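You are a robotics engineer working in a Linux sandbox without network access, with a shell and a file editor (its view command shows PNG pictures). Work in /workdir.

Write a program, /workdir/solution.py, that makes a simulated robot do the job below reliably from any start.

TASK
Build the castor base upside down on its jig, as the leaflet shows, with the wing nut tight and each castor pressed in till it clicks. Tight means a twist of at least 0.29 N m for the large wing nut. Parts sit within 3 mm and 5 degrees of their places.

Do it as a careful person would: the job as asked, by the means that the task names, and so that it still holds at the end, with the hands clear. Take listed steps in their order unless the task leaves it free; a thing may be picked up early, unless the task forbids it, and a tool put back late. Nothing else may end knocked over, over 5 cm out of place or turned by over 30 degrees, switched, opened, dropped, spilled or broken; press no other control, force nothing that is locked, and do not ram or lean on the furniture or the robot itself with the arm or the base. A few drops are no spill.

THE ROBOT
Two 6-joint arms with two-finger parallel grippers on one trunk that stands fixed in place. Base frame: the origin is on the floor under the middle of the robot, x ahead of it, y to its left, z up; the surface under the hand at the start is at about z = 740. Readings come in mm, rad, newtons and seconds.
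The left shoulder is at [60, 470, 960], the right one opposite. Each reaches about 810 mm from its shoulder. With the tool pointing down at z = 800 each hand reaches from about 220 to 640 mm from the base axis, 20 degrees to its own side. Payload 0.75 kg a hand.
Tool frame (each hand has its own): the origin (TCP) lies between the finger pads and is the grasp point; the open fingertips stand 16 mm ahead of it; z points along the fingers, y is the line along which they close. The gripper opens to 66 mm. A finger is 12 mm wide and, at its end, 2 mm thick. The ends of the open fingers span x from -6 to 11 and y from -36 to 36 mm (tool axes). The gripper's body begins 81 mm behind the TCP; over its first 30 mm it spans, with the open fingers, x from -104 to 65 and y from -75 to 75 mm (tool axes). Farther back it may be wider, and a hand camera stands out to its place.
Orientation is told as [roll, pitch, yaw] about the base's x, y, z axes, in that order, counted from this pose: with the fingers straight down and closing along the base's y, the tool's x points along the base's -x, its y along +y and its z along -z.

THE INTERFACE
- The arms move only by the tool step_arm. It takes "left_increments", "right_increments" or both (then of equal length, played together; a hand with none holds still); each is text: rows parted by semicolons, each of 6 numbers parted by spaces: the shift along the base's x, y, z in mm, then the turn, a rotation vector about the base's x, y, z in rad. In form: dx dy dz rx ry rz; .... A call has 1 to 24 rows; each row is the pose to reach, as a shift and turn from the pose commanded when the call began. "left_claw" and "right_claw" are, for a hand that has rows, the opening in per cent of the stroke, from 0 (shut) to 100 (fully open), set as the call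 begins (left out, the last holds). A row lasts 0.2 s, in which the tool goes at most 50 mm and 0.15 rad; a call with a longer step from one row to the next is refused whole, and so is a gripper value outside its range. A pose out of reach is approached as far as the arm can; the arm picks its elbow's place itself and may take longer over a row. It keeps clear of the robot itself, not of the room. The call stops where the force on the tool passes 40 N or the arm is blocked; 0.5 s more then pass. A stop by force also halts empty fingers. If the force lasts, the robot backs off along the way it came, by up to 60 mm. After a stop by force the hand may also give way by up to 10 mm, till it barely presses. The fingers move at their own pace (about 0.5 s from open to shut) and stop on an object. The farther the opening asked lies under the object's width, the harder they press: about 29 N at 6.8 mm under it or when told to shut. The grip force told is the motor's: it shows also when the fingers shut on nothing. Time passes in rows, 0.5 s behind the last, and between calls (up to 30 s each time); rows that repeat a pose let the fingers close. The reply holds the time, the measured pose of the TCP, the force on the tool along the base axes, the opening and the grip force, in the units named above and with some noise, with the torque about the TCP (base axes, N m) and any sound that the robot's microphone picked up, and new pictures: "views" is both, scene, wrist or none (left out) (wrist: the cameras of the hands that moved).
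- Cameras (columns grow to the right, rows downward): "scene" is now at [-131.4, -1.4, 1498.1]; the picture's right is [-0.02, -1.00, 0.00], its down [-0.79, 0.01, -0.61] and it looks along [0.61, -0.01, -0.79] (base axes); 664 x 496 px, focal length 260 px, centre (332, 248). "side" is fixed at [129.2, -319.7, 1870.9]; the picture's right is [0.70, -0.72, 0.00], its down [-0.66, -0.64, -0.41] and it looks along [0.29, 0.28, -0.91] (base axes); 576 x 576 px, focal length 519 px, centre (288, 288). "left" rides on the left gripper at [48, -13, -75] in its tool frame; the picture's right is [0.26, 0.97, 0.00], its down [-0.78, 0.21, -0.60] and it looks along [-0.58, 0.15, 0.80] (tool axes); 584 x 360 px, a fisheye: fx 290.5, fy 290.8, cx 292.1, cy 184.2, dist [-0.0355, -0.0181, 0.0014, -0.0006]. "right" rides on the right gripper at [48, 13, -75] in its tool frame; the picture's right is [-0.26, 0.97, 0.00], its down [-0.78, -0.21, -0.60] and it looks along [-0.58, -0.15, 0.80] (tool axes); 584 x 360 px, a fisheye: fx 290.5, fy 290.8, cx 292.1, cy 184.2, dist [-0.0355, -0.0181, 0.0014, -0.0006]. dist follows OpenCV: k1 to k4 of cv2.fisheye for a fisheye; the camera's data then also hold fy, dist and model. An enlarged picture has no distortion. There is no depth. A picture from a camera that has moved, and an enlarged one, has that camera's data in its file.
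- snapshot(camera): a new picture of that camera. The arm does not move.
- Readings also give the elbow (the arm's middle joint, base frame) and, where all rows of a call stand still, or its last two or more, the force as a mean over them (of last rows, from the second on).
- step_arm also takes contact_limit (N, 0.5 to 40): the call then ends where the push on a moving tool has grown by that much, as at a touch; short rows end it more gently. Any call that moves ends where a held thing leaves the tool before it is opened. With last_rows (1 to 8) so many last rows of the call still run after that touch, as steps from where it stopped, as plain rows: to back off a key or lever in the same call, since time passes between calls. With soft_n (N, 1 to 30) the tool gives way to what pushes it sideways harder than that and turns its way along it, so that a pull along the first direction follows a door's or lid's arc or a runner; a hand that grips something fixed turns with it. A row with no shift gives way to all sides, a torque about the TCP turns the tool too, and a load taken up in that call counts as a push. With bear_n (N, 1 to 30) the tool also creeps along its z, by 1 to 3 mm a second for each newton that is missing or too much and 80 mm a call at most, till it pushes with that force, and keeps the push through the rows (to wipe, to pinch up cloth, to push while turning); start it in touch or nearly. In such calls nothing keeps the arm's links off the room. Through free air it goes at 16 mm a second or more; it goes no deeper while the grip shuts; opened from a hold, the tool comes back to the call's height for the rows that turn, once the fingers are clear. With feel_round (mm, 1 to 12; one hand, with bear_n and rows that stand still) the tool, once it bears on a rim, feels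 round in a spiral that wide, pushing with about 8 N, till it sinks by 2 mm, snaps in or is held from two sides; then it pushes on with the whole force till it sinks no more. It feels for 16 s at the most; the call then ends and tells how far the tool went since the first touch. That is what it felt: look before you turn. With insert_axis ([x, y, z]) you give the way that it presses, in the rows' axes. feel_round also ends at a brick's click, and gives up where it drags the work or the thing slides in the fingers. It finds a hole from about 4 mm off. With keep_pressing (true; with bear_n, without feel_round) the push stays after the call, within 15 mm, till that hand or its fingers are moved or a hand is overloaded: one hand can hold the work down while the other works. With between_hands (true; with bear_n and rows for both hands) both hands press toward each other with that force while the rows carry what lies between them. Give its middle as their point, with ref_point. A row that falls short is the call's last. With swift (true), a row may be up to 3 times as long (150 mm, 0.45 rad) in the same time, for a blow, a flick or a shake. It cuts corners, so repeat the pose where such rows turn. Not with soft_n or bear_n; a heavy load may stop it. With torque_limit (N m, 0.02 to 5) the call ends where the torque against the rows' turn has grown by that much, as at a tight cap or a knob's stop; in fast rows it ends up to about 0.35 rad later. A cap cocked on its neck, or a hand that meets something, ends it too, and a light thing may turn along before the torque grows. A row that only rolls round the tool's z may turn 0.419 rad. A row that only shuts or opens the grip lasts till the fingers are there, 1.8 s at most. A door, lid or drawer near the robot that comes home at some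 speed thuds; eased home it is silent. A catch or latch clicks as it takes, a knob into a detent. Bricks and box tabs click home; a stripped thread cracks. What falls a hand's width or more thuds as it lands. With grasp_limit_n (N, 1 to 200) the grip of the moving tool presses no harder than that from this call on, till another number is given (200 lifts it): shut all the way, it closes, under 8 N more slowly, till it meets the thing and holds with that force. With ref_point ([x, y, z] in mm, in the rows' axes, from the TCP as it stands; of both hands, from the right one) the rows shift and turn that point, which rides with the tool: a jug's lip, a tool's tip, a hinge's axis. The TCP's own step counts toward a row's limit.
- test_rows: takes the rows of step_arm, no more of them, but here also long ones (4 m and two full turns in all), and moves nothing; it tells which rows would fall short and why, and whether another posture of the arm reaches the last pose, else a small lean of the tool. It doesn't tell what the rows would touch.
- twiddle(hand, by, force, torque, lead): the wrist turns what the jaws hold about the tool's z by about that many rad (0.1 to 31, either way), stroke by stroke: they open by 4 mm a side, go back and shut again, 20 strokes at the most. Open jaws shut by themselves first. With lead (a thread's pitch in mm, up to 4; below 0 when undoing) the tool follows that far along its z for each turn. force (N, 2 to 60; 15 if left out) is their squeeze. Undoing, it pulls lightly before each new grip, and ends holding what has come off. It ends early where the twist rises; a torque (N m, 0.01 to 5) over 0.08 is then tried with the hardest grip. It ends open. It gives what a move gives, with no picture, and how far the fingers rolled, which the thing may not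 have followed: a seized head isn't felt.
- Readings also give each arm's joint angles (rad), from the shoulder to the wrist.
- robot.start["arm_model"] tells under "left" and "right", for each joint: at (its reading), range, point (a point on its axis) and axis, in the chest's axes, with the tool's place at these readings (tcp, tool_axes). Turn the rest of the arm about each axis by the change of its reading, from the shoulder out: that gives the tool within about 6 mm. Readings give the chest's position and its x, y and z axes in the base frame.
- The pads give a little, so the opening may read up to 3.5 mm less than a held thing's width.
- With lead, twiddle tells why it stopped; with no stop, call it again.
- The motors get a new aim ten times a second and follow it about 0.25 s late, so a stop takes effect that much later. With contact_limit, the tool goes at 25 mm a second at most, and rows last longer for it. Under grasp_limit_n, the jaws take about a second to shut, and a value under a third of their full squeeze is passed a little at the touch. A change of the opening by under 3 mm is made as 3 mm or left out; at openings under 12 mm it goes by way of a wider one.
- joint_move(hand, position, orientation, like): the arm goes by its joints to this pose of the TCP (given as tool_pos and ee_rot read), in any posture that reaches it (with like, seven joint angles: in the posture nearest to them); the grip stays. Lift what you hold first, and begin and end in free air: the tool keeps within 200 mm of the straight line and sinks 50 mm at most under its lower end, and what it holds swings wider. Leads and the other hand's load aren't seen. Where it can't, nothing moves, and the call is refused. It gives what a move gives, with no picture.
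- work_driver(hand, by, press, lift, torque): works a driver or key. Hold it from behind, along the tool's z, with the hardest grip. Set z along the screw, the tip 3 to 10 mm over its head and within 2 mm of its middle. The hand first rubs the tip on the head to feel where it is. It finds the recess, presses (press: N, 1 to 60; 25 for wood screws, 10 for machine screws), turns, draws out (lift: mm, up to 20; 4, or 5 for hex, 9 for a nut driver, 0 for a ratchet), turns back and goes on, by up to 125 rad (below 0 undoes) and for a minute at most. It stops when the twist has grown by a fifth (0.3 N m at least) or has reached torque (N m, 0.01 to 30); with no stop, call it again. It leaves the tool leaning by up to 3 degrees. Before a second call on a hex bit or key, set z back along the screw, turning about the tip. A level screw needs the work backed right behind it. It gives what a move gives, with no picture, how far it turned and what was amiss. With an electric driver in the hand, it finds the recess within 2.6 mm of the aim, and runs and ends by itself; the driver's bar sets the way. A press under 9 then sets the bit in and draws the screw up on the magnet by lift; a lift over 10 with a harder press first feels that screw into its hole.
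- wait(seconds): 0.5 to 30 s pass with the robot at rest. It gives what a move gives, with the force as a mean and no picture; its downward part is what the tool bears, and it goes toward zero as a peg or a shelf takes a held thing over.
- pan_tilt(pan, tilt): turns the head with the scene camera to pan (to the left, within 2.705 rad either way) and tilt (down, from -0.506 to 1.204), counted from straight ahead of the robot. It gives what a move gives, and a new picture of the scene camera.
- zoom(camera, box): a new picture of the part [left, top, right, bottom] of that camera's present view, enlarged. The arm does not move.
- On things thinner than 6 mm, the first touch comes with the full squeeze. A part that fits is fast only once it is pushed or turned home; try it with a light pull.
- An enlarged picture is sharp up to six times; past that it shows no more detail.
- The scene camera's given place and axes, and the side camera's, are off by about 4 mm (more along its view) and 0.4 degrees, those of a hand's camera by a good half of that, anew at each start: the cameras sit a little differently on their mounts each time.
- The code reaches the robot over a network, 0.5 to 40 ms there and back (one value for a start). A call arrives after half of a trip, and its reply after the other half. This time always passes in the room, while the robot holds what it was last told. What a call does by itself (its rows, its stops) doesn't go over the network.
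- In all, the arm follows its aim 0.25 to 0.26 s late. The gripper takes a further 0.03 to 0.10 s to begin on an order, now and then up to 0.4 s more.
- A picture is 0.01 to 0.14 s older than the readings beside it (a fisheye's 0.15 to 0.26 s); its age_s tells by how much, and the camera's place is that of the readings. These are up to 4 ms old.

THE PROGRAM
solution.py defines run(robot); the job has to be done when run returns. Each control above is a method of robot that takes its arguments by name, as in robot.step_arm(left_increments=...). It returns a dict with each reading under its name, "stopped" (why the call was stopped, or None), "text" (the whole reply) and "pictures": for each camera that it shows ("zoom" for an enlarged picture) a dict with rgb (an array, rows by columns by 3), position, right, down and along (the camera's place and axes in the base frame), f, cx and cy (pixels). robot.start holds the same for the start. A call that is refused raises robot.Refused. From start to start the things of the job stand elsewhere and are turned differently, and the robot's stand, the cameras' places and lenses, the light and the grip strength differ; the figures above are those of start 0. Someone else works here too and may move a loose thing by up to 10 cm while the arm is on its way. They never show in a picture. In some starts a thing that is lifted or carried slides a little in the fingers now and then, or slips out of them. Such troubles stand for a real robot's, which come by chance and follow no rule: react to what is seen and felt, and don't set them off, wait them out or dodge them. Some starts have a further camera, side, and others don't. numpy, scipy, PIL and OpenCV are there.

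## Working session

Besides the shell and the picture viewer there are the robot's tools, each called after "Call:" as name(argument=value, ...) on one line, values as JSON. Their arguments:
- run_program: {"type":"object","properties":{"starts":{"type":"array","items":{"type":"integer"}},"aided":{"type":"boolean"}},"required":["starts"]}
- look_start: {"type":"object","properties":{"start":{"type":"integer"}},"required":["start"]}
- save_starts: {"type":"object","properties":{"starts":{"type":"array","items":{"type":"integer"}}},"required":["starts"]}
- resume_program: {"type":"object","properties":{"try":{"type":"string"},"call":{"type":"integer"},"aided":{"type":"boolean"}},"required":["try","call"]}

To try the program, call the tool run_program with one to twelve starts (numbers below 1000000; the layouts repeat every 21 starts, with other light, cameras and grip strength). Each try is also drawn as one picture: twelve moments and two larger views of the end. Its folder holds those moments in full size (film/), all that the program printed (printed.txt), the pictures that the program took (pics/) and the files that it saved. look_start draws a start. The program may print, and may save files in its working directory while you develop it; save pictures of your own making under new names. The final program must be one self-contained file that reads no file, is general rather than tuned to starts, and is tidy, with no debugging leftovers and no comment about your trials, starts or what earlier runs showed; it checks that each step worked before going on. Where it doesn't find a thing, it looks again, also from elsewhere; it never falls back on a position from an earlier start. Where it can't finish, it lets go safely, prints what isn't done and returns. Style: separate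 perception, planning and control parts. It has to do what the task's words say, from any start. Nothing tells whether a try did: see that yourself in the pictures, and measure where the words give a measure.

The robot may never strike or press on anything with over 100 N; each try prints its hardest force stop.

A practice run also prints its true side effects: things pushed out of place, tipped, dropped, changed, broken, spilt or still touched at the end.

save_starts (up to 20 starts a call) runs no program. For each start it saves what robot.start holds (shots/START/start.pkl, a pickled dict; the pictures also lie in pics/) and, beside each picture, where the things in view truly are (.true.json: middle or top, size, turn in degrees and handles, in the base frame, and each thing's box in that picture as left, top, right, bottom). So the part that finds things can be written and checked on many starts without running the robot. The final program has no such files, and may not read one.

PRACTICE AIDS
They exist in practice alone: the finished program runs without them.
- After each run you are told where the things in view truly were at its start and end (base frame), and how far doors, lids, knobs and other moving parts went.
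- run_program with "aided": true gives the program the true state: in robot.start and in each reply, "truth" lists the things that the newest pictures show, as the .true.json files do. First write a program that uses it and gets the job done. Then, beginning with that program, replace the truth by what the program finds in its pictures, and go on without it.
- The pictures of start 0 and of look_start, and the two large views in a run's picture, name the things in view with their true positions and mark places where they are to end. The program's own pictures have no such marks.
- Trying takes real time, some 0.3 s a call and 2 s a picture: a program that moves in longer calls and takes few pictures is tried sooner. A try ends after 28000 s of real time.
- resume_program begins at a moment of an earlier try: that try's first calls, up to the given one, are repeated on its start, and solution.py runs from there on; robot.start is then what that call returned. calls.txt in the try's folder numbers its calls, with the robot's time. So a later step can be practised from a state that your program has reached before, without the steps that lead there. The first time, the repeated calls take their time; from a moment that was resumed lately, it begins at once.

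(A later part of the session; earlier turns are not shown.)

View /workdir/runs/002_start0/pics/004_zoom.png

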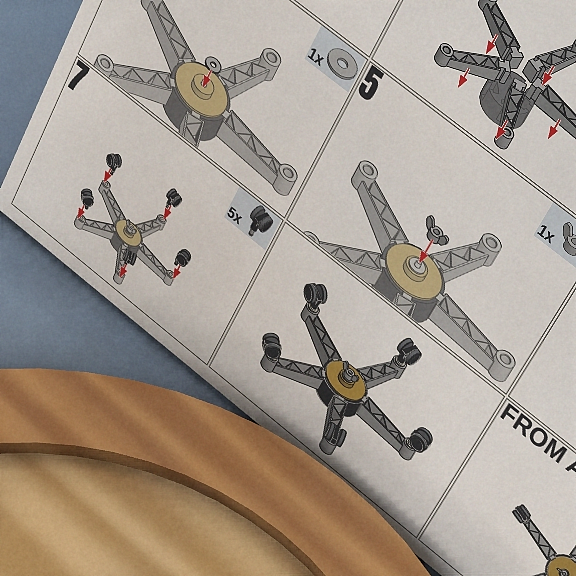

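View /workdir/runs/002_start0/pics/006_zoom.png

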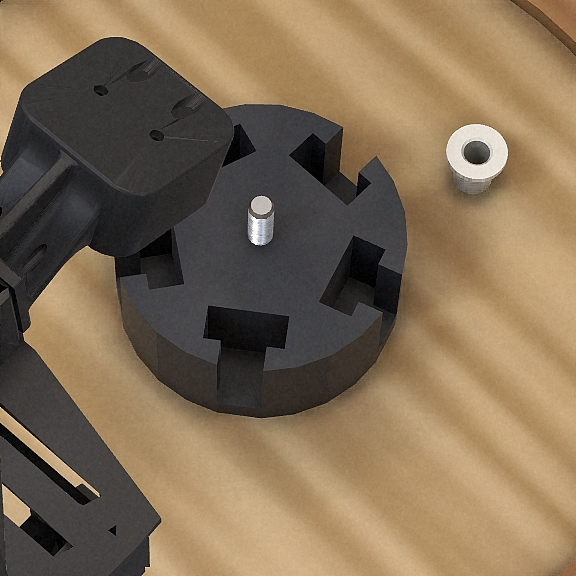

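View /workdir/runs/002_start0/pics/007_zoom.png

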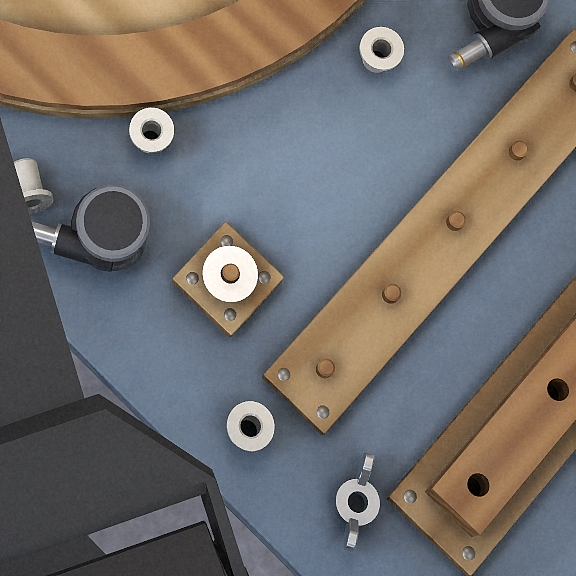

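View /workdir/runs/002_start0/pics/008_zoom.png

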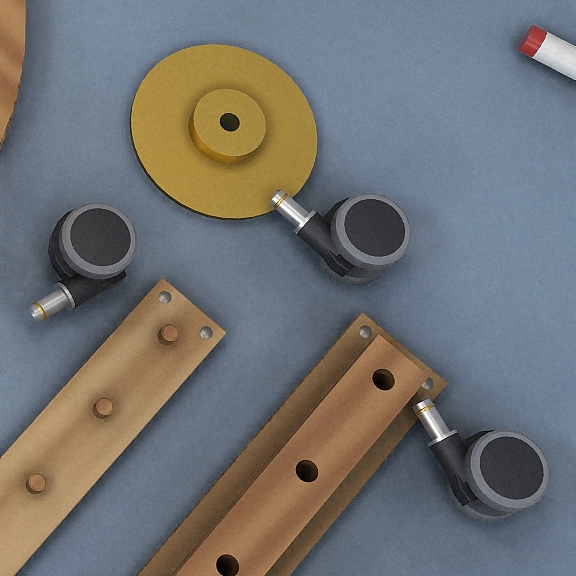

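View /workdir/runs/002_start0/pics/009_zoom.png

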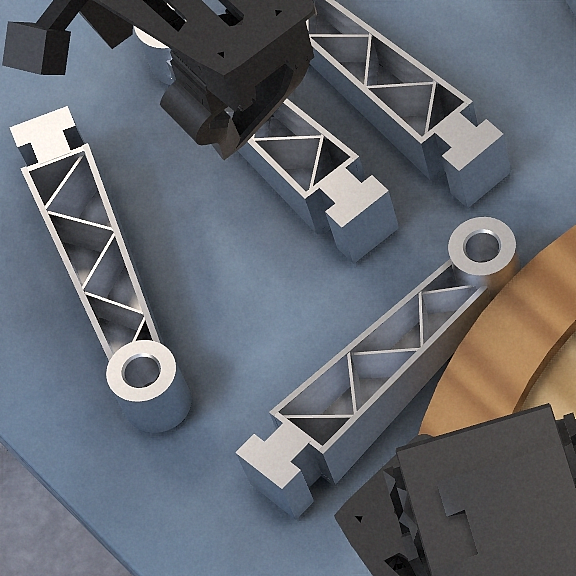

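View /workdir/runs/002_start0/film.png

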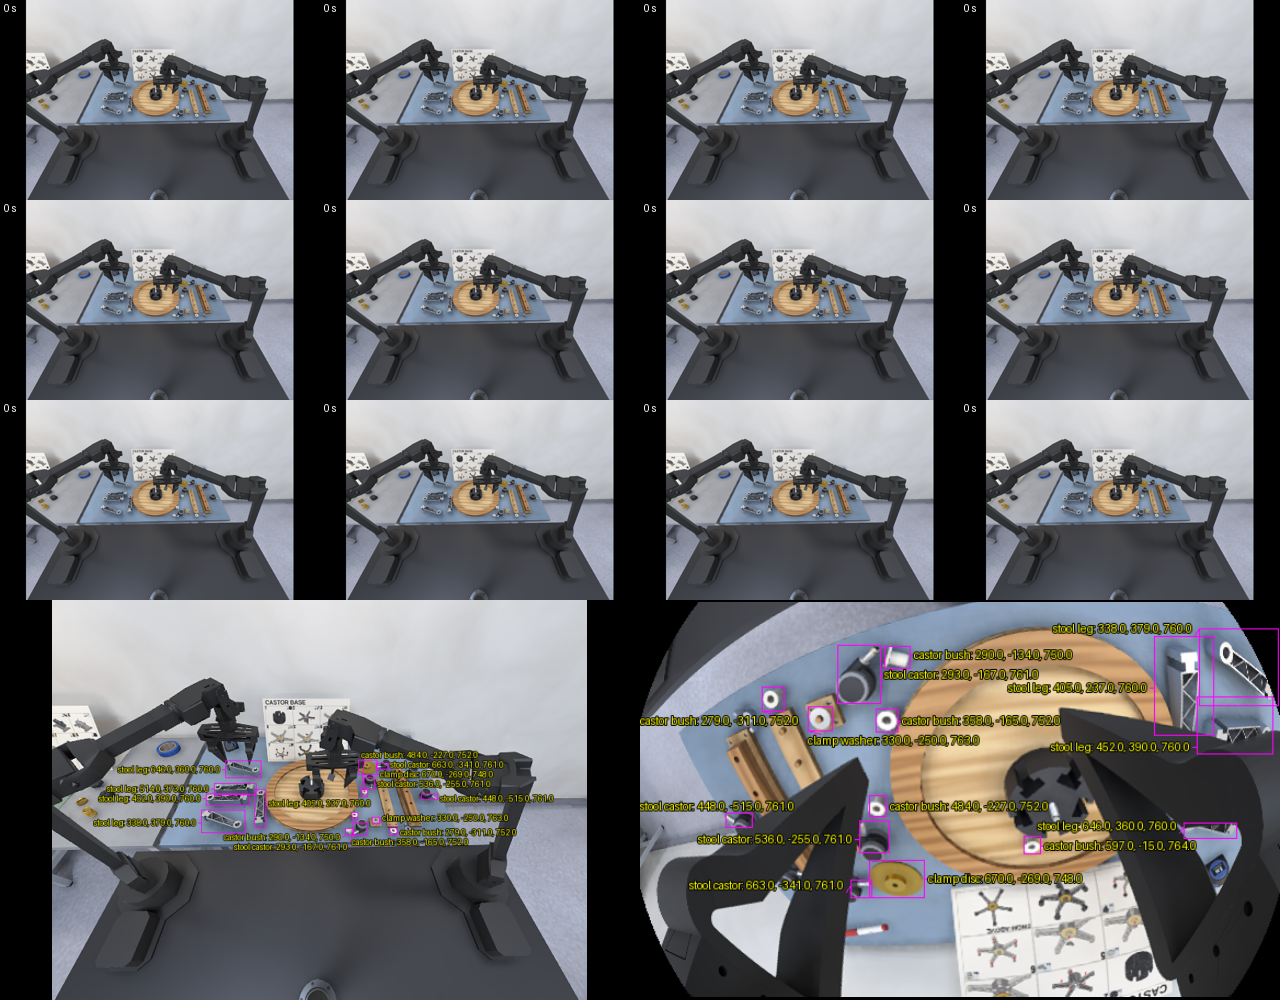

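```bash
cd /workdir; ls shots/0 shots/0/pics; python3 - <<'E'
import pickle,json,numpy as np
from PIL import Image
for s in range(20):
    d=pickle.load(open(f'shots/{s}/start.pkl','rb'))
    print('start',s,list(d['pictures']),d['left_tool_pos'],d['right_tool_pos'],d['chest position'],d['head pan, tilt'], d['pictures']['scene']['position'],d['pictures']['scene']['f'],d['pictures']['scene']['rgb'].shape, d['arm_model']['left']['point'][0])
    th={}
    for c in d['pictures']:
        for t in json.load(open(f'shots/{s}/pics/000_{c}.true.json'))['things']:
            th[(t['name'],tuple(t['centre']))]=t
    for k in sorted(th):
        t=th[k]; print('   ',t['name'],t['centre'],t['size'],t['yaw'],t['tilt'],t['foot_top_z'],{a:b for a,b in t.items() if a not in('name','centre','size','yaw','tilt','foot_top_z','box')})
E
```

```text
shots/0:
pics
start.pkl

shots/0/pics:
000_left.json
000_left.png
000_left.true.json
000_right.json
000_right.png
000_right.true.json
000_scene.json
000_scene.png
000_scene.true.json
000_side.json
000_side.png
000_side.true.json
start 0 ['scene', 'right', 'left', 'side'] [351.2, 226.3, 1078.4] [282.6, -57.5, 1041.0] [-0.1, -0.1, 960.1] [-0.017, 0.913] [-1.3140e+02 -1.4000e+00  1.4981e+03] 259.6 (496, 664, 3) [60.0, 470.0, -48.0]
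    castor bush [279.0, -311.0, 752.0] [25.0, 25.0, 25.0] 180.0 0 [740.0, 765.0] {}
    castor bush [290.0, -134.0, 750.0] [25.0, 25.0, 25.0] -36.0 78 [732.0, 767.0] {}
    castor bush [358.0, -165.0, 752.0] [25.0, 25.0, 25.0] -89.0 0 [740.0, 765.0] {}
    castor bush [484.0, -227.0, 752.0] [25.0, 25.0, 25.0] 160.0 0 [740.0, 765.0] {}
    castor bush [597.0, -15.0, 764.0] [25.0, 25.0, 25.0] 129.0 0 [752.0, 777.0] {}
    clamp disc [670.0, -269.0, 748.0] [104.0, 104.0, 16.0] -97.0 0 [740.0, 756.0] {}
    clamp washer [330.0, -250.0, 763.0] [30.0, 30.0, 2.0] -90.0 0 [762.0, 765.0] {}
    stool castor [293.0, -167.0, 761.0] [46.0, 17.0, 56.0] 28.0 90 [753.0, 770.0] {}
    stool castor [448.0, -515.0, 761.0] [46.0, 17.0, 56.0] 132.0 90 [753.0, 770.0] {}
    stool castor [536.0, -255.0, 761.0] [46.0, 17.0, 56.0] 74.0 90 [753.0, 770.0] {}
    stool castor [663.0, -341.0, 761.0] [46.0, 17.0, 56.0] -1.0 90 [753.0, 770.0] {}
    stool leg [338.0, 379.0, 760.0] [178.0, 36.0, 40.0] -111.0 0 [740.0, 780.0] {}
    stool leg [405.0, 237.0, 760.0] [178.0, 36.0, 40.0] 5.0 0 [740.0, 780.0] {}
    stool leg [452.0, 390.0, 760.0] [178.0, 36.0, 40.0] 89.0 0 [740.0, 780.0] {}
    stool leg [514.0, 373.0, 760.0] [178.0, 36.0, 40.0] 90.0 0 [740.0, 780.0] {}
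    stool leg [646.0, 360.0, 760.0] [178.0, 36.0, 40.0] -109.0 0 [740.0, 780.0] {}
start 1 ['scene', 'right', 'left', 'side'] [335.0, 109.4, 1025.3] [356.5, -217.1, 1071.7] [-0.1, 0.0, 960.0] [-0.049, 0.768] [-124.1   -4.2 1509.6] 287.6 (496, 664, 3) [60.0, 470.0, -48.0]
    castor bush [335.0, -461.0, 752.0] [25.0, 25.0, 25.0] 110.0 0 [740.0, 765.0] {}
    castor bush [398.0, -108.0, 764.0] [25.0, 25.0, 25.0] -103.0 0 [752.0, 777.0] {}
    castor bush [543.0, -489.0, 765.0] [25.0, 25.0, 25.0] -34.0 8 [750.0, 780.0] {}
    castor bush [655.0, -466.0, 752.0] [25.0, 25.0, 25.0] 89.0 0 [740.0, 765.0] {}
    castor bush [661.0, -114.0, 764.0] [25.0, 25.0, 25.0] 138.0 0 [752.0, 777.0] {}
    clamp disc [625.0, -337.0, 748.0] [104.0, 104.0, 16.0] -65.0 0 [740.0, 756.0] {}
    clamp washer [330.0, -350.0, 763.0] [30.0, 30.0, 2.0] -90.0 0 [762.0, 765.0] {}
    stool castor [273.0, -498.0, 761.0] [46.0, 17.0, 56.0] 147.0 90 [753.0, 770.0] {}
    stool castor [442.0, -602.0, 761.0] [46.0, 17.0, 56.0] 86.0 90 [753.0, 770.0] {}
    stool castor [620.0, -593.0, 761.0] [46.0, 17.0, 56.0] -118.0 90 [753.0, 770.0] {}
    stool castor [672.0, -285.0, 761.0] [46.0, 17.0, 56.0] 53.0 90 [753.0, 770.0] {}
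    stool leg [298.0, 334.0, 760.0] [178.0, 36.0, 40.0] 112.0 0 [740.0, 780.0] {}
    stool leg [389.0, 299.0, 760.0] [178.0, 36.0, 40.0] -90.0 0 [740.0, 780.0] {}
    stool leg [448.0, 234.0, 760.0] [178.0, 36.0, 40.0] 93.0 0 [740.0, 780.0] {}
    stool leg [535.0, 260.0, 760.0] [178.0, 36.0, 40.0] 93.0 0 [740.0, 780.0] {}
    stool leg [679.0, 220.0, 760.0] [178.0, 36.0, 40.0] -97.0 0 [740.0, 780.0] {}
start 2 ['scene', 'right', 'left', 'side'] [306.2, 176.0, 1103.6] [269.7, -103.4, 1074.1] [-0.2, -0.0, 960.0] [-0.061, 1.023] [-138.3   -4.2 1490.1] 317.2 (496, 664, 3) [60.0, 470.0, -48.0]
    castor bush [273.0, -368.0, 752.0] [25.0, 25.0, 25.0] 140.0 0 [740.0, 765.0] {}
    castor bush [456.0, -156.0, 764.0] [25.0, 25.0, 25.0] 12.0 0 [752.0, 777.0] {}
    castor bush [557.0, -516.0, 752.0] [25.0, 25.0, 25.0] 41.0 0 [740.0, 765.0] {}
    castor bush [620.0, -98.0, 764.0] [25.0, 25.0, 25.0] -107.0 0 [752.0, 777.0] {}
    castor bush [676.0, -425.0, 752.0] [25.0, 25.0, 25.0] 23.0 0 [740.0, 765.0] {}
    clamp disc [702.0, -330.0, 748.0] [104.0, 104.0, 16.0] -71.0 0 [740.0, 756.0] {}
    clamp washer [330.0, -300.0, 763.0] [30.0, 30.0, 2.0] -90.0 0 [762.0, 765.0] {}
    stool castor [497.0, -283.0, 761.0] [46.0, 17.0, 56.0] -131.0 90 [753.0, 770.0] {}
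    stool castor [625.0, -507.0, 761.0] [46.0, 17.0, 56.0] 36.0 90 [753.0, 770.0] {}
    stool castor [631.0, -353.0, 761.0] [46.0, 17.0, 56.0] -128.0 90 [753.0, 770.0] {}
    stool castor [695.0, -253.0, 761.0] [46.0, 17.0, 56.0] -99.0 90 [753.0, 770.0] {}
    stool leg [346.0, 357.0, 760.0] [178.0, 36.0, 40.0] 102.0 0 [740.0, 780.0] {}
    stool leg [376.0, 193.0, 760.0] [178.0, 36.0, 40.0] -4.0 0 [740.0, 780.0] {}
    stool leg [446.0, 368.0, 760.0] [178.0, 36.0, 40.0] 90.0 0 [740.0, 780.0] {}
    stool leg [521.0, 344.0, 760.0] [178.0, 36.0, 40.0] 85.0 0 [740.0, 780.0] {}
    stool leg [692.0, 320.0, 760.0] [178.0, 36.0, 40.0] 179.0 0 [740.0, 780.0] {}
start 3 ['scene', 'right', 'left', 'side'] [266.8, 112.0, 1066.8] [311.4, -166.7, 1067.8] [-0.0, -0.0, 960.0] [-0.096, 1.023] [-138.5   -6.6 1490.1] 285.2 (496, 664, 3) [60.0, 470.0, -48.0]
    castor bush [315.0, -177.0, 752.0] [25.0, 25.0, 25.0] 115.0 0 [740.0, 765.0] {}
    castor bush [397.0, -242.0, 752.0] [25.0, 25.0, 25.0] -103.0 0 [740.0, 765.0] {}
    castor bush [449.0, -526.0, 752.0] [25.0, 25.0, 25.0] 12.0 0 [740.0, 765.0] {}
    castor bush [471.0, -367.0, 764.0] [25.0, 25.0, 25.0] 170.0 0 [752.0, 777.0] {}
    castor bush [475.0, -278.0, 752.0] [25.0, 25.0, 25.0] 119.0 0 [740.0, 765.0] {}
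    clamp disc [731.0, -325.0, 748.0] [104.0, 104.0, 16.0] -86.0 0 [740.0, 756.0] {}
    clamp washer [380.0, -300.0, 763.0] [30.0, 30.0, 2.0] -90.0 0 [762.0, 765.0] {}
    stool castor [334.0, -257.0, 761.0] [46.0, 17.0, 56.0] -40.0 90 [753.0, 770.0] {}
    stool castor [423.0, -91.0, 773.0] [46.0, 17.0, 56.0] -105.0 90 [765.0, 782.0] {}
    stool castor [456.0, -403.0, 761.0] [46.0, 17.0, 56.0] 55.0 90 [753.0, 770.0] {}
    stool castor [688.0, -393.0, 761.0] [46.0, 17.0, 56.0] 4.0 90 [753.0, 770.0] {}
    stool leg [343.0, 250.0, 760.0] [178.0, 36.0, 40.0] -71.0 0 [740.0, 780.0] {}
    stool leg [439.0, 300.0, 760.0] [178.0, 36.0, 40.0] 93.0 0 [740.0, 780.0] {}
    stool leg [504.0, 278.0, 760.0] [178.0, 36.0, 40.0] 91.0 0 [740.0, 780.0] {}
    stool leg [564.0, 323.0, 760.0] [178.0, 36.0, 40.0] 90.0 0 [740.0, 780.0] {}
    stool leg [675.0, 298.0, 760.0] [178.0, 36.0, 40.0] 108.0 0 [740.0, 780.0] {}
start 4 ['scene', 'right', 'left', 'side'] [308.8, 172.6, 1071.8] [328.0, -130.3, 1040.9] [-0.2, -0.0, 960.1] [-0.183, 0.787] [-126.2  -15.  1508. ] 317.6 (496, 664, 3) [60.0, 470.0, -48.0]
    castor bush [399.0, -7.0, 764.0] [25.0, 25.0, 25.0] -140.0 0 [752.0, 777.0] {}
    castor bush [443.0, -125.0, 764.0] [25.0, 25.0, 25.0] 148.0 0 [752.0, 777.0] {}
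    castor bush [558.0, -166.0, 764.0] [25.0, 25.0, 25.0] 10.0 0 [752.0, 777.0] {}
    castor bush [571.0, -419.0, 752.0] [25.0, 25.0, 25.0] 163.0 0 [740.0, 765.0] {}
    castor bush [613.0, -177.0, 764.0] [25.0, 25.0, 25.0] 130.0 0 [752.0, 777.0] {}
    clamp disc [682.0, -311.0, 748.0] [104.0, 104.0, 16.0] -107.0 0 [740.0, 756.0] {}
    clamp washer [380.0, -300.0, 763.0] [30.0, 30.0, 2.0] -90.0 0 [762.0, 765.0] {}
    stool castor [333.0, -359.0, 761.0] [46.0, 17.0, 56.0] 170.0 90 [753.0, 770.0] {}
    stool castor [352.0, -436.0, 761.0] [46.0, 17.0, 56.0] -93.0 90 [753.0, 770.0] {}
    stool castor [667.0, -521.0, 761.0] [46.0, 17.0, 56.0] -106.0 90 [753.0, 770.0] {}
    stool castor [683.0, -405.0, 761.0] [46.0, 17.0, 56.0] -172.0 90 [753.0, 770.0] {}
    stool leg [343.0, 216.0, 760.0] [178.0, 36.0, 40.0] 85.0 0 [740.0, 780.0] {}
    stool leg [429.0, 286.0, 760.0] [178.0, 36.0, 40.0] 85.0 0 [740.0, 780.0] {}
    stool leg [499.0, 361.0, 760.0] [178.0, 36.0, 40.0] 85.0 0 [740.0, 780.0] {}
    stool leg [583.0, 407.0, 760.0] [178.0, 36.0, 40.0] -80.0 0 [740.0, 780.0] {}
    stool leg [729.0, 319.0, 760.0] [178.0, 36.0, 40.0] -66.0 0 [740.0, 780.0] {}
start 5 ['scene', 'right', 'left', 'side'] [260.0, 127.7, 1093.9] [342.2, -82.9, 1014.7] [0.1, 0.0, 959.8] [-0.173, 0.695] [-122.2  -14.9 1515.8] 249.0 (496, 664, 3) [60.0, 470.0, -48.0]
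    castor bush [310.0, -206.0, 752.0] [25.0, 25.0, 25.0] -169.0 0 [740.0, 765.0] {}
    castor bush [315.0, -353.0, 752.0] [25.0, 25.0, 25.0] 121.0 0 [740.0, 765.0] {}
    castor bush [356.0, -135.0, 752.0] [25.0, 25.0, 25.0] -81.0 0 [740.0, 765.0] {}
    castor bush [472.0, -330.0, 764.0] [25.0, 25.0, 25.0] 97.0 0 [752.0, 777.0] {}
    castor bush [712.0, -389.0, 752.0] [25.0, 25.0, 25.0] -27.0 0 [740.0, 765.0] {}
    clamp disc [764.0, -290.0, 748.0] [104.0, 104.0, 16.0] 16.0 0 [740.0, 756.0] {}
    clamp washer [380.0, -250.0, 763.0] [30.0, 30.0, 2.0] -90.0 0 [762.0, 765.0] {}
    stool castor [322.0, -445.0, 761.0] [46.0, 17.0, 56.0] 145.0 90 [753.0, 770.0] {}
    stool castor [435.0, -489.0, 761.0] [46.0, 17.0, 56.0] -73.0 90 [753.0, 770.0] {}
    stool castor [629.0, -486.0, 761.0] [46.0, 17.0, 56.0] 84.0 90 [753.0, 770.0] {}
    stool castor [643.0, -243.0, 761.0] [46.0, 17.0, 56.0] 4.0 90 [753.0, 770.0] {}
    stool leg [348.0, 243.0, 760.0] [178.0, 36.0, 40.0] -99.0 0 [740.0, 780.0] {}
    stool leg [433.0, 397.0, 760.0] [178.0, 36.0, 40.0] 85.0 0 [740.0, 780.0] {}
    stool leg [508.0, 337.0, 760.0] [178.0, 36.0, 40.0] 84.0 0 [740.0, 780.0] {}
    stool leg [617.0, 354.0, 760.0] [178.0, 36.0, 40.0] -86.0 0 [740.0, 780.0] {}
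    stool leg [709.0, 304.0, 760.0] [178.0, 36.0, 40.0] 98.0 0 [740.0, 780.0] {}
start 6 ['scene', 'right', 'left', 'side'] [264.5, 116.4, 1068.3] [336.1, -105.2, 980.4] [-0.1, 0.0, 960.0] [-0.051, 0.845] [-127.8   -4.  1503.4] 284.1 (496, 664, 3) [60.0, 470.0, -48.0]
    castor bush [461.0, -242.0, 752.0] [25.0, 25.0, 25.0] 27.0 0 [740.0, 765.0] {}
    castor bush [478.0, -359.0, 752.0] [25.0, 25.0, 25.0] 115.0 0 [740.0, 765.0] {}
    castor bush [535.0, -264.0, 752.0] [25.0, 25.0, 25.0] 53.0 0 [740.0, 765.0] {}
    castor bush [559.0, -114.0, 764.0] [25.0, 25.0, 25.0] -171.0 0 [752.0, 777.0] {}
    castor bush [707.0, -170.0, 752.0] [25.0, 25.0, 25.0] 5.0 0 [740.0, 765.0] {}
    clamp disc [665.0, -250.0, 748.0] [104.0, 104.0, 16.0] -90.0 0 [740.0, 756.0] {}
    clamp washer [330.0, -250.0, 763.0] [30.0, 30.0, 2.0] -90.0 0 [762.0, 765.0] {}
    stool castor [300.0, -455.0, 761.0] [46.0, 17.0, 56.0] -95.0 90 [753.0, 770.0] {}
    stool castor [379.0, -219.0, 761.0] [46.0, 17.0, 56.0] -6.0 90 [753.0, 770.0] {}
    stool castor [484.0, -501.0, 761.0] [46.0, 17.0, 56.0] 66.0 90 [753.0, 770.0] {}
    stool castor [560.0, -458.0, 761.0] [46.0, 17.0, 56.0] 50.0 90 [753.0, 770.0] {}
    stool leg [282.0, 213.0, 760.0] [178.0, 36.0, 40.0] -91.0 0 [740.0, 780.0] {}
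    stool leg [329.0, 413.0, 760.0] [178.0, 36.0, 40.0] 88.0 0 [740.0, 780.0] {}
    stool leg [445.0, 321.0, 760.0] [178.0, 36.0, 40.0] 78.0 0 [740.0, 780.0] {}
    stool leg [541.0, 403.0, 760.0] [178.0, 36.0, 40.0] 91.0 0 [740.0, 780.0] {}
    stool leg [666.0, 295.0, 760.0] [178.0, 36.0, 40.0] -140.0 0 [740.0, 780.0] {}
start 7 ['scene', 'right', 'left', 'side'] [267.5, 110.5, 1071.3] [408.1, -269.3, 1045.9] [0.1, 0.1, 960.0] [-0.084, 1.038] [-139.3   -5.6 1489. ] 280.4 (496, 664, 3) [60.0, 470.0, -48.0]
    castor bush [266.0, -179.0, 752.0] [25.0, 25.0, 25.0] 130.0 0 [740.0, 765.0] {}
    castor bush [274.0, -472.0, 752.0] [25.0, 25.0, 25.0] 134.0 0 [740.0, 765.0] {}
    castor bush [341.0, -577.0, 752.0] [25.0, 25.0, 25.0] -103.0 0 [740.0, 765.0] {}
    castor bush [510.0, -242.0, 764.0] [25.0, 25.0, 25.0] 53.0 0 [752.0, 777.0] {}
    castor bush [585.0, -293.0, 752.0] [25.0, 25.0, 25.0] 19.0 0 [740.0, 765.0] {}
    clamp disc [725.0, -479.0, 748.0] [104.0, 104.0, 16.0] 72.0 0 [740.0, 756.0] {}
    clamp washer [330.0, -350.0, 763.0] [30.0, 30.0, 2.0] -90.0 0 [762.0, 765.0] {}
    stool castor [507.0, -365.0, 761.0] [46.0, 17.0, 56.0] -57.0 90 [753.0, 770.0] {}
    stool castor [590.0, -407.0, 761.0] [46.0, 17.0, 56.0] 17.0 90 [753.0, 770.0] {}
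    stool castor [715.0, -530.0, 761.0] [46.0, 17.0, 56.0] -44.0 90 [753.0, 770.0] {}
    stool castor [767.0, -427.0, 761.0] [46.0, 17.0, 56.0] 153.0 90 [753.0, 770.0] {}
    stool leg [293.0, 348.0, 760.0] [178.0, 36.0, 40.0] 82.0 0 [740.0, 780.0] {}
    stool leg [387.0, 215.0, 760.0] [178.0, 36.0, 40.0] 90.0 0 [740.0, 780.0] {}
    stool leg [460.0, 234.0, 760.0] [178.0, 36.0, 40.0] 91.0 0 [740.0, 780.0] {}
    stool leg [514.0, 273.0, 760.0] [178.0, 36.0, 40.0] 90.0 0 [740.0, 780.0] {}
    stool leg [665.0, 255.0, 760.0] [178.0, 36.0, 40.0] 52.0 0 [740.0, 780.0] {}
start 8 ['scene', 'right', 'left', 'side'] [328.1, 131.4, 1058.9] [316.1, -157.3, 1041.8] [-0.0, 0.2, 960.0] [-0.061, 0.887] [-130.1   -4.7 1500.1] 307.2 (496, 664, 3) [60.0, 470.0, -48.1]
    castor bush [425.0, -467.0, 752.0] [25.0, 25.0, 25.0] 93.0 0 [740.0, 765.0] {}
    castor bush [546.0, -245.0, 752.0] [25.0, 25.0, 25.0] -54.0 0 [740.0, 765.0] {}
    castor bush [585.0, -488.0, 752.0] [25.0, 25.0, 25.0] -104.0 0 [740.0, 765.0] {}
    castor bush [591.0, -69.0, 764.0] [25.0, 25.0, 25.0] -170.0 0 [752.0, 777.0] {}
    castor bush [640.0, -356.0, 752.0] [25.0, 25.0, 25.0] 157.0 0 [740.0, 765.0] {}
    clamp disc [657.0, -200.0, 748.0] [104.0, 104.0, 16.0] -164.0 0 [740.0, 756.0] {}
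    clamp washer [330.0, -250.0, 763.0] [30.0, 30.0, 2.0] -90.0 0 [762.0, 765.0] {}
    stool castor [305.0, -301.0, 761.0] [46.0, 17.0, 56.0] -125.0 90 [753.0, 770.0] {}
    stool castor [342.0, -481.0, 761.0] [46.0, 17.0, 56.0] -143.0 90 [753.0, 770.0] {}
    stool castor [466.0, -372.0, 761.0] [46.0, 17.0, 56.0] -115.0 90 [753.0, 770.0] {}
    stool castor [638.0, -486.0, 761.0] [46.0, 17.0, 56.0] 134.0 90 [753.0, 770.0] {}
    stool leg [368.0, 424.0, 760.0] [178.0, 36.0, 40.0] 91.0 0 [740.0, 780.0] {}
    stool leg [435.0, 363.0, 760.0] [178.0, 36.0, 40.0] -89.0 0 [740.0, 780.0] {}
    stool leg [504.0, 389.0, 760.0] [178.0, 36.0, 40.0] 89.0 0 [740.0, 780.0] {}
    stool leg [626.0, 299.0, 760.0] [178.0, 36.0, 40.0] 91.0 0 [740.0, 780.0] {}
    stool leg [695.0, 318.0, 760.0] [178.0, 36.0, 40.0] 84.0 0 [740.0, 780.0] {}
start 9 ['scene', 'right', 'left', 'side'] [310.3, 169.8, 1071.2] [276.0, -82.8, 1061.9] [0.0, 0.0, 960.0] [-0.089, 0.88] [-129.9   -6.9 1500.7] 297.7 (496, 664, 3) [60.0, 470.0, -48.0]
    castor bush [272.0, -194.0, 752.0] [25.0, 25.0, 25.0] 104.0 0 [740.0, 765.0] {}
    castor bush [346.0, -3.0, 764.0] [25.0, 25.0, 25.0] -86.0 0 [752.0, 777.0] {}
    castor bush [471.0, -290.0, 752.0] [25.0, 25.0, 25.0] -78.0 0 [740.0, 765.0] {}
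    castor bush [475.0, -374.0, 752.0] [25.0, 25.0, 25.0] -79.0 0 [740.0, 765.0] {}
    castor bush [690.0, -364.0, 752.0] [25.0, 25.0, 25.0] -136.0 0 [740.0, 765.0] {}
    clamp disc [663.0, -197.0, 748.0] [104.0, 104.0, 16.0] -1.0 0 [740.0, 756.0] {}
    clamp washer [330.0, -250.0, 763.0] [30.0, 30.0, 2.0] -90.0 0 [762.0, 765.0] {}
    stool castor [288.0, -360.0, 761.0] [46.0, 17.0, 56.0] -172.0 90 [753.0, 770.0] {}
    stool castor [366.0, -194.0, 761.0] [46.0, 17.0, 56.0] -144.0 90 [753.0, 770.0] {}
    stool castor [564.0, -522.0, 761.0] [46.0, 17.0, 56.0] -116.0 90 [753.0, 770.0] {}
< truncated lines 182-190 >
...5.0, 25.0] -101.0 0 [740.0, 765.0] {}
    castor bush [457.0, -304.0, 752.0] [25.0, 25.0, 25.0] 174.0 0 [740.0, 765.0] {}
    castor bush [653.0, -498.0, 752.0] [25.0, 25.0, 25.0] -38.0 0 [740.0, 765.0] {}
    castor bush [749.0, -429.0, 752.0] [25.0, 25.0, 25.0] 73.0 0 [740.0, 765.0] {}
    clamp disc [647.0, -321.0, 748.0] [104.0, 104.0, 16.0] -177.0 0 [740.0, 756.0] {}
    clamp washer [330.0, -350.0, 763.0] [30.0, 30.0, 2.0] -90.0 0 [762.0, 765.0] {}
    stool castor [372.0, -581.0, 761.0] [46.0, 17.0, 56.0] -140.0 90 [753.0, 770.0] {}
    stool castor [518.0, -347.0, 761.0] [46.0, 17.0, 56.0] -32.0 90 [753.0, 770.0] {}
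    stool castor [592.0, -477.0, 761.0] [46.0, 17.0, 56.0] -120.0 90 [753.0, 770.0] {}
    stool castor [690.0, -435.0, 761.0] [46.0, 17.0, 56.0] -30.0 90 [753.0, 770.0] {}
    stool leg [320.0, 123.0, 760.0] [178.0, 36.0, 40.0] -109.0 0 [740.0, 780.0] {}
    stool leg [331.0, 325.0, 760.0] [178.0, 36.0, 40.0] 130.0 0 [740.0, 780.0] {}
    stool leg [441.0, 267.0, 760.0] [178.0, 36.0, 40.0] 87.0 0 [740.0, 780.0] {}
    stool leg [537.0, 274.0, 760.0] [178.0, 36.0, 40.0] 64.0 0 [740.0, 780.0] {}
    stool leg [719.0, 234.0, 760.0] [178.0, 36.0, 40.0] 36.0 0 [740.0, 780.0] {}
start 11 ['scene', 'right', 'left', 'side'] [332.9, 116.7, 1035.1] [343.2, -238.1, 1073.9] [-0.2, 0.2, 960.1] [-0.241, 0.913] [-129.9  -19.  1493.3] 315.1 (496, 664, 3) [60.0, 470.0, -48.1]
    castor bush [351.0, -170.0, 764.0] [25.0, 25.0, 25.0] 88.0 0 [752.0, 777.0] {}
    castor bush [492.0, -608.0, 752.0] [25.0, 25.0, 25.0] -152.0 0 [740.0, 765.0] {}
    castor bush [503.0, -268.0, 764.0] [25.0, 25.0, 25.0] 165.0 0 [752.0, 777.0] {}
    castor bush [513.0, -664.0, 752.0] [25.0, 25.0, 25.0] -106.0 0 [740.0, 765.0] {}
    castor bush [663.0, -288.0, 752.0] [25.0, 25.0, 25.0] -48.0 0 [740.0, 765.0] {}
    clamp disc [729.0, -463.0, 748.0] [104.0, 104.0, 16.0] 77.0 0 [740.0, 756.0] {}
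    clamp washer [330.0, -400.0, 763.0] [30.0, 30.0, 2.0] -90.0 0 [762.0, 765.0] {}
    stool castor [407.0, -401.0, 761.0] [46.0, 17.0, 56.0] 40.0 90 [753.0, 770.0] {}
    stool castor [550.0, -431.0, 761.0] [46.0, 17.0, 56.0] 124.0 90 [753.0, 770.0] {}
    stool castor [614.0, -491.0, 761.0] [46.0, 17.0, 56.0] 139.0 90 [753.0, 770.0] {}
    stool castor [744.0, -412.0, 751.0] [46.0, 17.0, 56.0] 95.0 57 [716.0, 785.0] {}
    stool leg [341.0, 278.0, 760.0] [178.0, 36.0, 40.0] 128.0 0 [740.0, 780.0] {}
    stool leg [402.0, 80.0, 760.0] [178.0, 36.0, 40.0] -168.0 0 [740.0, 780.0] {}
    stool leg [449.0, 232.0, 760.0] [178.0, 36.0, 40.0] 91.0 0 [740.0, 780.0] {}
    stool leg [543.0, 238.0, 760.0] [178.0, 36.0, 40.0] 91.0 0 [740.0, 780.0] {}
    stool leg [702.0, 269.0, 760.0] [178.0, 36.0, 40.0] 114.0 0 [740.0, 780.0] {}
start 12 ['scene', 'right', 'left', 'side'] [327.6, 132.1, 1051.0] [369.6, -194.4, 1030.2] [0.2, 0.1, 959.9] [-0.305, 1.011] [-140.6  -21.1 1491. ] 279.8 (496, 664, 3) [60.0, 470.0, -48.1]
    castor bush [356.0, -269.0, 752.0] [25.0, 25.0, 25.0] 21.0 0 [740.0, 765.0] {}
    castor bush [400.0, -585.0, 752.0] [25.0, 25.0, 25.0] 61.0 0 [740.0, 765.0] {}
    castor bush [442.0, -213.0, 764.0] [25.0, 25.0, 25.0] -161.0 0 [752.0, 777.0] {}
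    castor bush [476.0, -346.0, 752.0] [25.0, 25.0, 25.0] 150.0 0 [740.0, 765.0] {}
    castor bush [620.0, -136.0, 764.0] [25.0, 25.0, 25.0] 93.0 0 [752.0, 777.0] {}
    clamp disc [665.0, -350.0, 748.0] [104.0, 104.0, 16.0] -90.0 0 [740.0, 756.0] {}
    clamp washer [330.0, -350.0, 763.0] [30.0, 30.0, 2.0] -90.0 0 [762.0, 765.0] {}
    stool castor [394.0, -350.0, 761.0] [46.0, 17.0, 56.0] -64.0 90 [753.0, 770.0] {}
    stool castor [459.0, -474.0, 751.0] [46.0, 17.0, 56.0] -169.0 49 [715.0, 788.0] {}
    stool castor [573.0, -353.0, 761.0] [46.0, 17.0, 56.0] -86.0 90 [753.0, 770.0] {}
    stool castor [638.0, -578.0, 761.0] [46.0, 17.0, 56.0] -126.0 90 [753.0, 770.0] {}
    stool leg [321.0, 208.0, 760.0] [178.0, 36.0, 40.0] 93.0 0 [740.0, 780.0] {}
    stool leg [381.0, 272.0, 760.0] [178.0, 36.0, 40.0] 93.0 0 [740.0, 780.0] {}
    stool leg [438.0, 250.0, 760.0] [178.0, 36.0, 40.0] 90.0 0 [740.0, 780.0] {}
    stool leg [515.0, 275.0, 760.0] [178.0, 36.0, 40.0] -96.0 0 [740.0, 780.0] {}
    stool leg [688.0, 281.0, 760.0] [178.0, 36.0, 40.0] -147.0 0 [740.0, 780.0] {}
start 13 ['scene', 'right', 'left', 'side'] [355.2, 219.3, 1023.0] [335.5, -109.3, 1043.0] [0.0, -0.1, 959.9] [-0.201, 1.018] [-139.2  -13.8 1490.6] 281.9 (496, 664, 3) [60.0, 470.0, -48.0]
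    castor bush [328.0, -331.0, 752.0] [25.0, 25.0, 25.0] 38.0 0 [740.0, 765.0] {}
    castor bush [334.0, -176.0, 752.0] [25.0, 25.0, 25.0] -80.0 0 [740.0, 765.0] {}
    castor bush [594.0, -236.0, 752.0] [25.0, 25.0, 25.0] -46.0 0 [740.0, 765.0] {}
    castor bush [680.0, -510.0, 752.0] [25.0, 25.0, 25.0] 150.0 0 [740.0, 765.0] {}
    castor bush [726.0, -467.0, 752.0] [25.0, 25.0, 25.0] -83.0 0 [740.0, 765.0] {}
    clamp disc [714.0, -294.0, 748.0] [104.0, 104.0, 16.0] -65.0 0 [740.0, 756.0] {}
    clamp washer [380.0, -250.0, 763.0] [30.0, 30.0, 2.0] -90.0 0 [762.0, 765.0] {}
    stool castor [435.0, -498.0, 761.0] [46.0, 17.0, 56.0] -131.0 90 [753.0, 770.0] {}
    stool castor [606.0, -517.0, 761.0] [46.0, 17.0, 56.0] -163.0 90 [753.0, 770.0] {}
    stool castor [693.0, -347.0, 761.0] [46.0, 17.0, 56.0] -70.0 90 [753.0, 770.0] {}
    stool castor [755.0, -367.0, 761.0] [46.0, 17.0, 56.0] 48.0 90 [753.0, 770.0] {}
    stool leg [325.0, 244.0, 760.0] [178.0, 36.0, 40.0] 94.0 0 [740.0, 780.0] {}
    stool leg [407.0, 321.0, 760.0] [178.0, 36.0, 40.0] 92.0 0 [740.0, 780.0] {}
    stool leg [497.0, 343.0, 760.0] [178.0, 36.0, 40.0] 85.0 0 [740.0, 780.0] {}
    stool leg [572.0, 383.0, 760.0] [178.0, 36.0, 40.0] 93.0 0 [740.0, 780.0] {}
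    stool leg [697.0, 372.0, 760.0] [178.0, 36.0, 40.0] 133.0 0 [740.0, 780.0] {}
start 14 ['scene', 'right', 'left', 'side'] [275.8, 86.0, 1060.4] [329.0, -125.4, 1043.7] [-0.1, -0.1, 960.0] [-0.223, 0.934] [-133.5  -16.7 1495.4] 293.5 (496, 664, 3) [60.0, 470.0, -48.1]
    castor bush [275.0, -468.0, 752.0] [25.0, 25.0, 25.0] 58.0 0 [740.0, 765.0] {}
    castor bush [288.0, -401.0, 750.0] [25.0, 25.0, 25.0] -100.0 78 [730.0, 770.0] {}
    castor bush [365.0, -60.0, 764.0] [25.0, 25.0, 25.0] -174.0 0 [752.0, 777.0] {}
    castor bush [399.0, -353.0, 752.0] [25.0, 25.0, 25.0] 137.0 0 [740.0, 765.0] {}
    castor bush [498.0, -204.0, 764.0] [25.0, 25.0, 25.0] 36.0 0 [752.0, 777.0] {}
    clamp disc [668.0, -410.0, 748.0] [104.0, 104.0, 16.0] -75.0 0 [740.0, 756.0] {}
    clamp washer [330.0, -350.0, 763.0] [30.0, 30.0, 2.0] -90.0 0 [762.0, 765.0] {}
    stool castor [368.0, -284.0, 761.0] [46.0, 17.0, 56.0] 4.0 90 [753.0, 770.0] {}
    stool castor [494.0, -330.0, 761.0] [46.0, 17.0, 56.0] -62.0 90 [753.0, 770.0] {}
    stool castor [563.0, -392.0, 761.0] [46.0, 17.0, 56.0] 172.0 90 [753.0, 770.0] {}
    stool castor [779.0, -562.0, 763.0] [46.0, 17.0, 56.0] -45.0 89 [739.0, 786.0] {}
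    stool leg [345.0, 299.0, 760.0] [178.0, 36.0, 40.0] 106.0 0 [740.0, 780.0] {}
    stool leg [381.0, 132.0, 760.0] [178.0, 36.0, 40.0] 6.0 0 [740.0, 780.0] {}
    stool leg [432.0, 298.0, 760.0] [178.0, 36.0, 40.0] 87.0 0 [740.0, 780.0] {}
    stool leg [499.0, 294.0, 760.0] [178.0, 36.0, 40.0] 88.0 0 [740.0, 780.0] {}
    stool leg [674.0, 299.0, 760.0] [178.0, 36.0, 40.0] -150.0 0 [740.0, 780.0] {}
start 15 ['scene', 'right', 'left', 'side'] [306.1, 177.2, 1060.1] [344.6, -75.5, 1025.7] [-0.1, -0.0, 960.0] [0.188, 1.002] [-138.1   13.1 1491.5] 254.3 (496, 664, 3) [60.0, 470.0, -48.0]
    castor bush [267.0, -207.0, 752.0] [25.0, 25.0, 25.0] -6.0 0 [740.0, 765.0] {}
    castor bush [312.0, -491.0, 752.0] [25.0, 25.0, 25.0] -47.0 0 [740.0, 765.0] {}
    castor bush [460.0, -364.0, 752.0] [25.0, 25.0, 25.0] -34.0 0 [740.0, 765.0] {}
    castor bush [486.0, 108.0, 764.0] [25.0, 25.0, 25.0] 17.0 0 [752.0, 777.0] {}
    castor bush [576.0, -87.0, 764.0] [25.0, 25.0, 25.0] 68.0 0 [752.0, 777.0] {}
    clamp disc [656.0, -201.0, 748.0] [104.0, 104.0, 16.0] -80.0 0 [740.0, 756.0] {}
    clamp washer [330.0, -250.0, 763.0] [30.0, 30.0, 2.0] -90.0 0 [762.0, 765.0] {}
    stool castor [288.0, -109.0, 761.0] [46.0, 17.0, 56.0] -37.0 90 [753.0, 770.0] {}
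    stool castor [582.0, -220.0, 761.0] [46.0, 17.0, 56.0] -88.0 90 [753.0, 770.0] {}
    stool castor [689.0, -428.0, 761.0] [46.0, 17.0, 56.0] 122.0 90 [753.0, 770.0] {}
    stool castor [690.0, -357.0, 761.0] [46.0, 17.0, 56.0] 130.0 90 [753.0, 770.0] {}
    stool leg [310.0, 498.0, 760.0] [178.0, 36.0, 40.0] 79.0 0 [740.0, 780.0] {}
    stool leg [341.0, 237.0, 760.0] [178.0, 36.0, 40.0] 28.0 0 [740.0, 780.0] {}
    stool leg [429.0, 424.0, 760.0] [178.0, 36.0, 40.0] 93.0 0 [740.0, 780.0] {}
    stool leg [556.0, 347.0, 760.0] [178.0, 36.0, 40.0] -78.0 0 [740.0, 780.0] {}
    stool leg [679.0, 289.0, 760.0] [178.0, 36.0, 40.0] 102.0 0 [740.0, 780.0] {}
start 16 ['scene', 'right', 'left', 'side'] [372.9, 187.8, 1003.9] [333.5, -115.2, 1021.4] [-0.1, -0.2, 960.0] [-0.07, 0.89] [-130.3   -5.4 1499.9] 270.8 (496, 664, 3) [60.0, 470.0, -48.0]
    castor bush [372.0, -59.0, 764.0] [25.0, 25.0, 25.0] 139.0 0 [752.0, 777.0] {}
    castor bush [459.0, -182.0, 764.0] [25.0, 25.0, 25.0] 56.0 0 [752.0, 777.0] {}
    castor bush [557.0, -153.0, 764.0] [25.0, 25.0, 25.0] 140.0 0 [752.0, 777.0] {}
    castor bush [576.0, -537.0, 752.0] [25.0, 25.0, 25.0] 102.0 0 [740.0, 765.0] {}
    castor bush [637.0, -244.0, 752.0] [25.0, 25.0, 25.0] 46.0 0 [740.0, 765.0] {}
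    clamp disc [678.0, -375.0, 748.0] [104.0, 104.0, 16.0] 143.0 0 [740.0, 756.0] {}
    clamp washer [330.0, -300.0, 763.0] [30.0, 30.0, 2.0] -90.0 0 [762.0, 765.0] {}
    stool castor [291.0, -343.0, 761.0] [46.0, 17.0, 56.0] -33.0 90 [753.0, 770.0] {}
    stool castor [299.0, -206.0, 761.0] [46.0, 17.0, 56.0] 58.0 90 [753.0, 770.0] {}
    stool castor [420.0, -303.0, 761.0] [46.0, 17.0, 56.0] -17.0 90 [753.0, 770.0] {}
    stool castor [631.0, -390.0, 751.0] [46.0, 17.0, 56.0] -106.0 57 [716.0, 786.0] {}
    stool leg [312.0, 422.0, 760.0] [178.0, 36.0, 40.0] 100.0 0 [740.0, 780.0] {}
    stool leg [383.0, 312.0, 760.0] [178.0, 36.0, 40.0] -90.0 0 [740.0, 780.0] {}
    stool leg [444.0, 342.0, 760.0] [178.0, 36.0, 40.0] 92.0 0 [740.0, 780.0] {}
    stool leg [504.0, 363.0, 760.0] [178.0, 36.0, 40.0] 87.0 0 [740.0, 780.0] {}
    stool leg [670.0, 282.0, 760.0] [178.0, 36.0, 40.0] 73.0 0 [740.0, 780.0] {}
start 17 ['scene', 'right', 'left', 'side'] [332.2, 119.8, 980.6] [365.6, -200.7, 1045.0] [-0.0, -0.1, 960.0] [-0.084, 1.021] [-138.2   -5.8 1490.3] 297.3 (496, 664, 3) [60.0, 470.0, -48.0]
    castor bush [280.0, -418.0, 752.0] [25.0, 25.0, 25.0] 133.0 0 [740.0, 765.0] {}
    castor bush [403.0, -474.0, 752.0] [25.0, 25.0, 25.0] -165.0 0 [740.0, 765.0] {}
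    castor bush [459.0, -315.0, 752.0] [25.0, 25.0, 25.0] 64.0 0 [740.0, 765.0] {}
    castor bush [506.0, -374.0, 752.0] [25.0, 25.0, 25.0] -57.0 0 [740.0, 765.0] {}
    castor bush [604.0, -177.0, 764.0] [25.0, 25.0, 25.0] 2.0 0 [752.0, 777.0] {}
    clamp disc [698.0, -399.0, 748.0] [104.0, 104.0, 16.0] 66.0 0 [740.0, 756.0] {}
    clamp washer [330.0, -350.0, 763.0] [30.0, 30.0, 2.0] -90.0 0 [762.0, 765.0] {}
    stool castor [372.0, -288.0, 761.0] [46.0, 17.0, 56.0] 53.0 90 [753.0, 770.0] {}
    stool castor [471.0, -584.0, 761.0] [46.0, 17.0, 56.0] -144.0 90 [753.0, 770.0] {}
    stool castor [647.0, -463.0, 761.0] [46.0, 17.0, 56.0] -163.0 90 [753.0, 770.0] {}
    stool castor [664.0, -600.0, 761.0] [46.0, 17.0, 56.0] -88.0 90 [753.0, 770.0] {}
    stool leg [318.0, 367.0, 760.0] [178.0, 36.0, 40.0] 95.0 0 [740.0, 780.0] {}
    stool leg [346.0, 130.0, 760.0] [178.0, 36.0, 40.0] -176.0 0 [740.0, 780.0] {}
    stool leg [387.0, 270.0, 760.0] [178.0, 36.0, 40.0] 90.0 0 [740.0, 780.0] {}
    stool leg [509.0, 288.0, 760.0] [178.0, 36.0, 40.0] 98.0 0 [740.0, 780.0] {}
    stool leg [647.0, 256.0, 760.0] [178.0, 36.0, 40.0] -45.0 0 [740.0, 780.0] {}
start 18 ['scene', 'right', 'left', 'side'] [337.3, 102.7, 1033.3] [362.8, -206.4, 1001.9] [-0.0, 0.1, 960.1] [0.003, 0.843] [-1.2770e+02  3.0000e-01  1.5035e+03] 343.5 (496, 664, 3) [60.0, 470.0, -48.0]
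    castor bush [438.0, -327.0, 752.0] [25.0, 25.0, 25.0] 59.0 0 [740.0, 765.0] {}
    castor bush [624.0, -311.0, 752.0] [25.0, 25.0, 25.0] 176.0 0 [740.0, 765.0] {}
    castor bush [653.0, -526.0, 752.0] [25.0, 25.0, 25.0] -53.0 0 [740.0, 765.0] {}
    castor bush [658.0, -382.0, 752.0] [25.0, 25.0, 25.0] 154.0 0 [740.0, 765.0] {}
    castor bush [726.0, -456.0, 752.0] [25.0, 25.0, 25.0] -127.0 0 [740.0, 765.0] {}
    clamp disc [745.0, -325.0, 748.0] [104.0, 104.0, 16.0] -92.0 0 [740.0, 756.0] {}
    clamp washer [380.0, -300.0, 763.0] [30.0, 30.0, 2.0] -90.0 0 [762.0, 765.0] {}
    stool castor [310.0, -215.0, 761.0] [46.0, 17.0, 56.0] 27.0 90 [753.0, 770.0] {}
    stool castor [336.0, -431.0, 761.0] [46.0, 17.0, 56.0] -156.0 90 [753.0, 770.0] {}
    stool castor [418.0, -534.0, 761.0] [46.0, 17.0, 56.0] 72.0 90 [753.0, 770.0] {}
    stool castor [576.0, -535.0, 761.0] [46.0, 17.0, 56.0] 156.0 90 [753.0, 770.0] {}
    stool leg [353.0, 192.0, 760.0] [178.0, 36.0, 40.0] -80.0 0 [740.0, 780.0] {}
    stool leg [395.0, 400.0, 760.0] [178.0, 36.0, 40.0] -74.0 0 [740.0, 780.0] {}
    stool leg [496.0, 298.0, 760.0] [178.0, 36.0, 40.0] 101.0 0 [740.0, 780.0] {}
    stool leg [596.0, 295.0, 760.0] [178.0, 36.0, 40.0] 97.0 0 [740.0, 780.0] {}
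    stool leg [735.0, 336.0, 760.0] [178.0, 36.0, 40.0] 52.0 0 [740.0, 780.0] {}
start 19 ['scene', 'right', 'left', 'side'] [311.4, 168.0, 1047.8] [325.2, -135.7, 1025.0] [0.0, -0.0, 959.9] [-0.157, 0.724] [-123.1  -13.3 1513.2] 253.2 (496, 664, 3) [60.0, 470.0, -48.0]
    castor bush [268.0, -29.0, 752.0] [25.0, 25.0, 25.0] 19.0 0 [740.0, 765.0] {}
    castor bush [284.0, -309.0, 752.0] [25.0, 25.0, 25.0] 13.0 0 [740.0, 765.0] {}
    castor bush [380.0, -67.0, 764.0] [25.0, 25.0, 25.0] -179.0 0 [752.0, 777.0] {}
    castor bush [385.0, -365.0, 752.0] [25.0, 25.0, 25.0] 123.0 0 [740.0, 765.0] {}
    castor bush [405.0, -512.0, 752.0] [25.0, 25.0, 25.0] -81.0 0 [740.0, 765.0] {}
    clamp disc [655.0, -260.0, 748.0] [104.0, 104.0, 16.0] 167.0 0 [740.0, 756.0] {}
    clamp washer [330.0, -250.0, 763.0] [30.0, 30.0, 2.0] -90.0 0 [762.0, 765.0] {}
    stool castor [284.0, -415.0, 761.0] [46.0, 17.0, 56.0] -17.0 90 [753.0, 770.0] {}
    stool castor [318.0, -201.0, 761.0] [46.0, 17.0, 56.0] -126.0 90 [753.0, 770.0] {}
    stool castor [427.0, -328.0, 759.0] [46.0, 17.0, 56.0] 98.0 36 [722.0, 796.0] {}
    stool castor [614.0, -512.0, 761.0] [46.0, 17.0, 56.0] -125.0 90 [753.0, 770.0] {}
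    stool leg [294.0, 294.0, 760.0] [178.0, 36.0, 40.0] 97.0 0 [740.0, 780.0] {}
    stool leg [361.0, 306.0, 760.0] [178.0, 36.0, 40.0] 93.0 0 [740.0, 780.0] {}
    stool leg [449.0, 314.0, 760.0] [178.0, 36.0, 40.0] 89.0 0 [740.0, 780.0] {}
    stool leg [547.0, 365.0, 760.0] [178.0, 36.0, 40.0] 89.0 0 [740.0, 780.0] {}
    stool leg [638.0, 251.0, 760.0] [178.0, 36.0, 40.0] -70.0 0 [740.0, 780.0] {}
```

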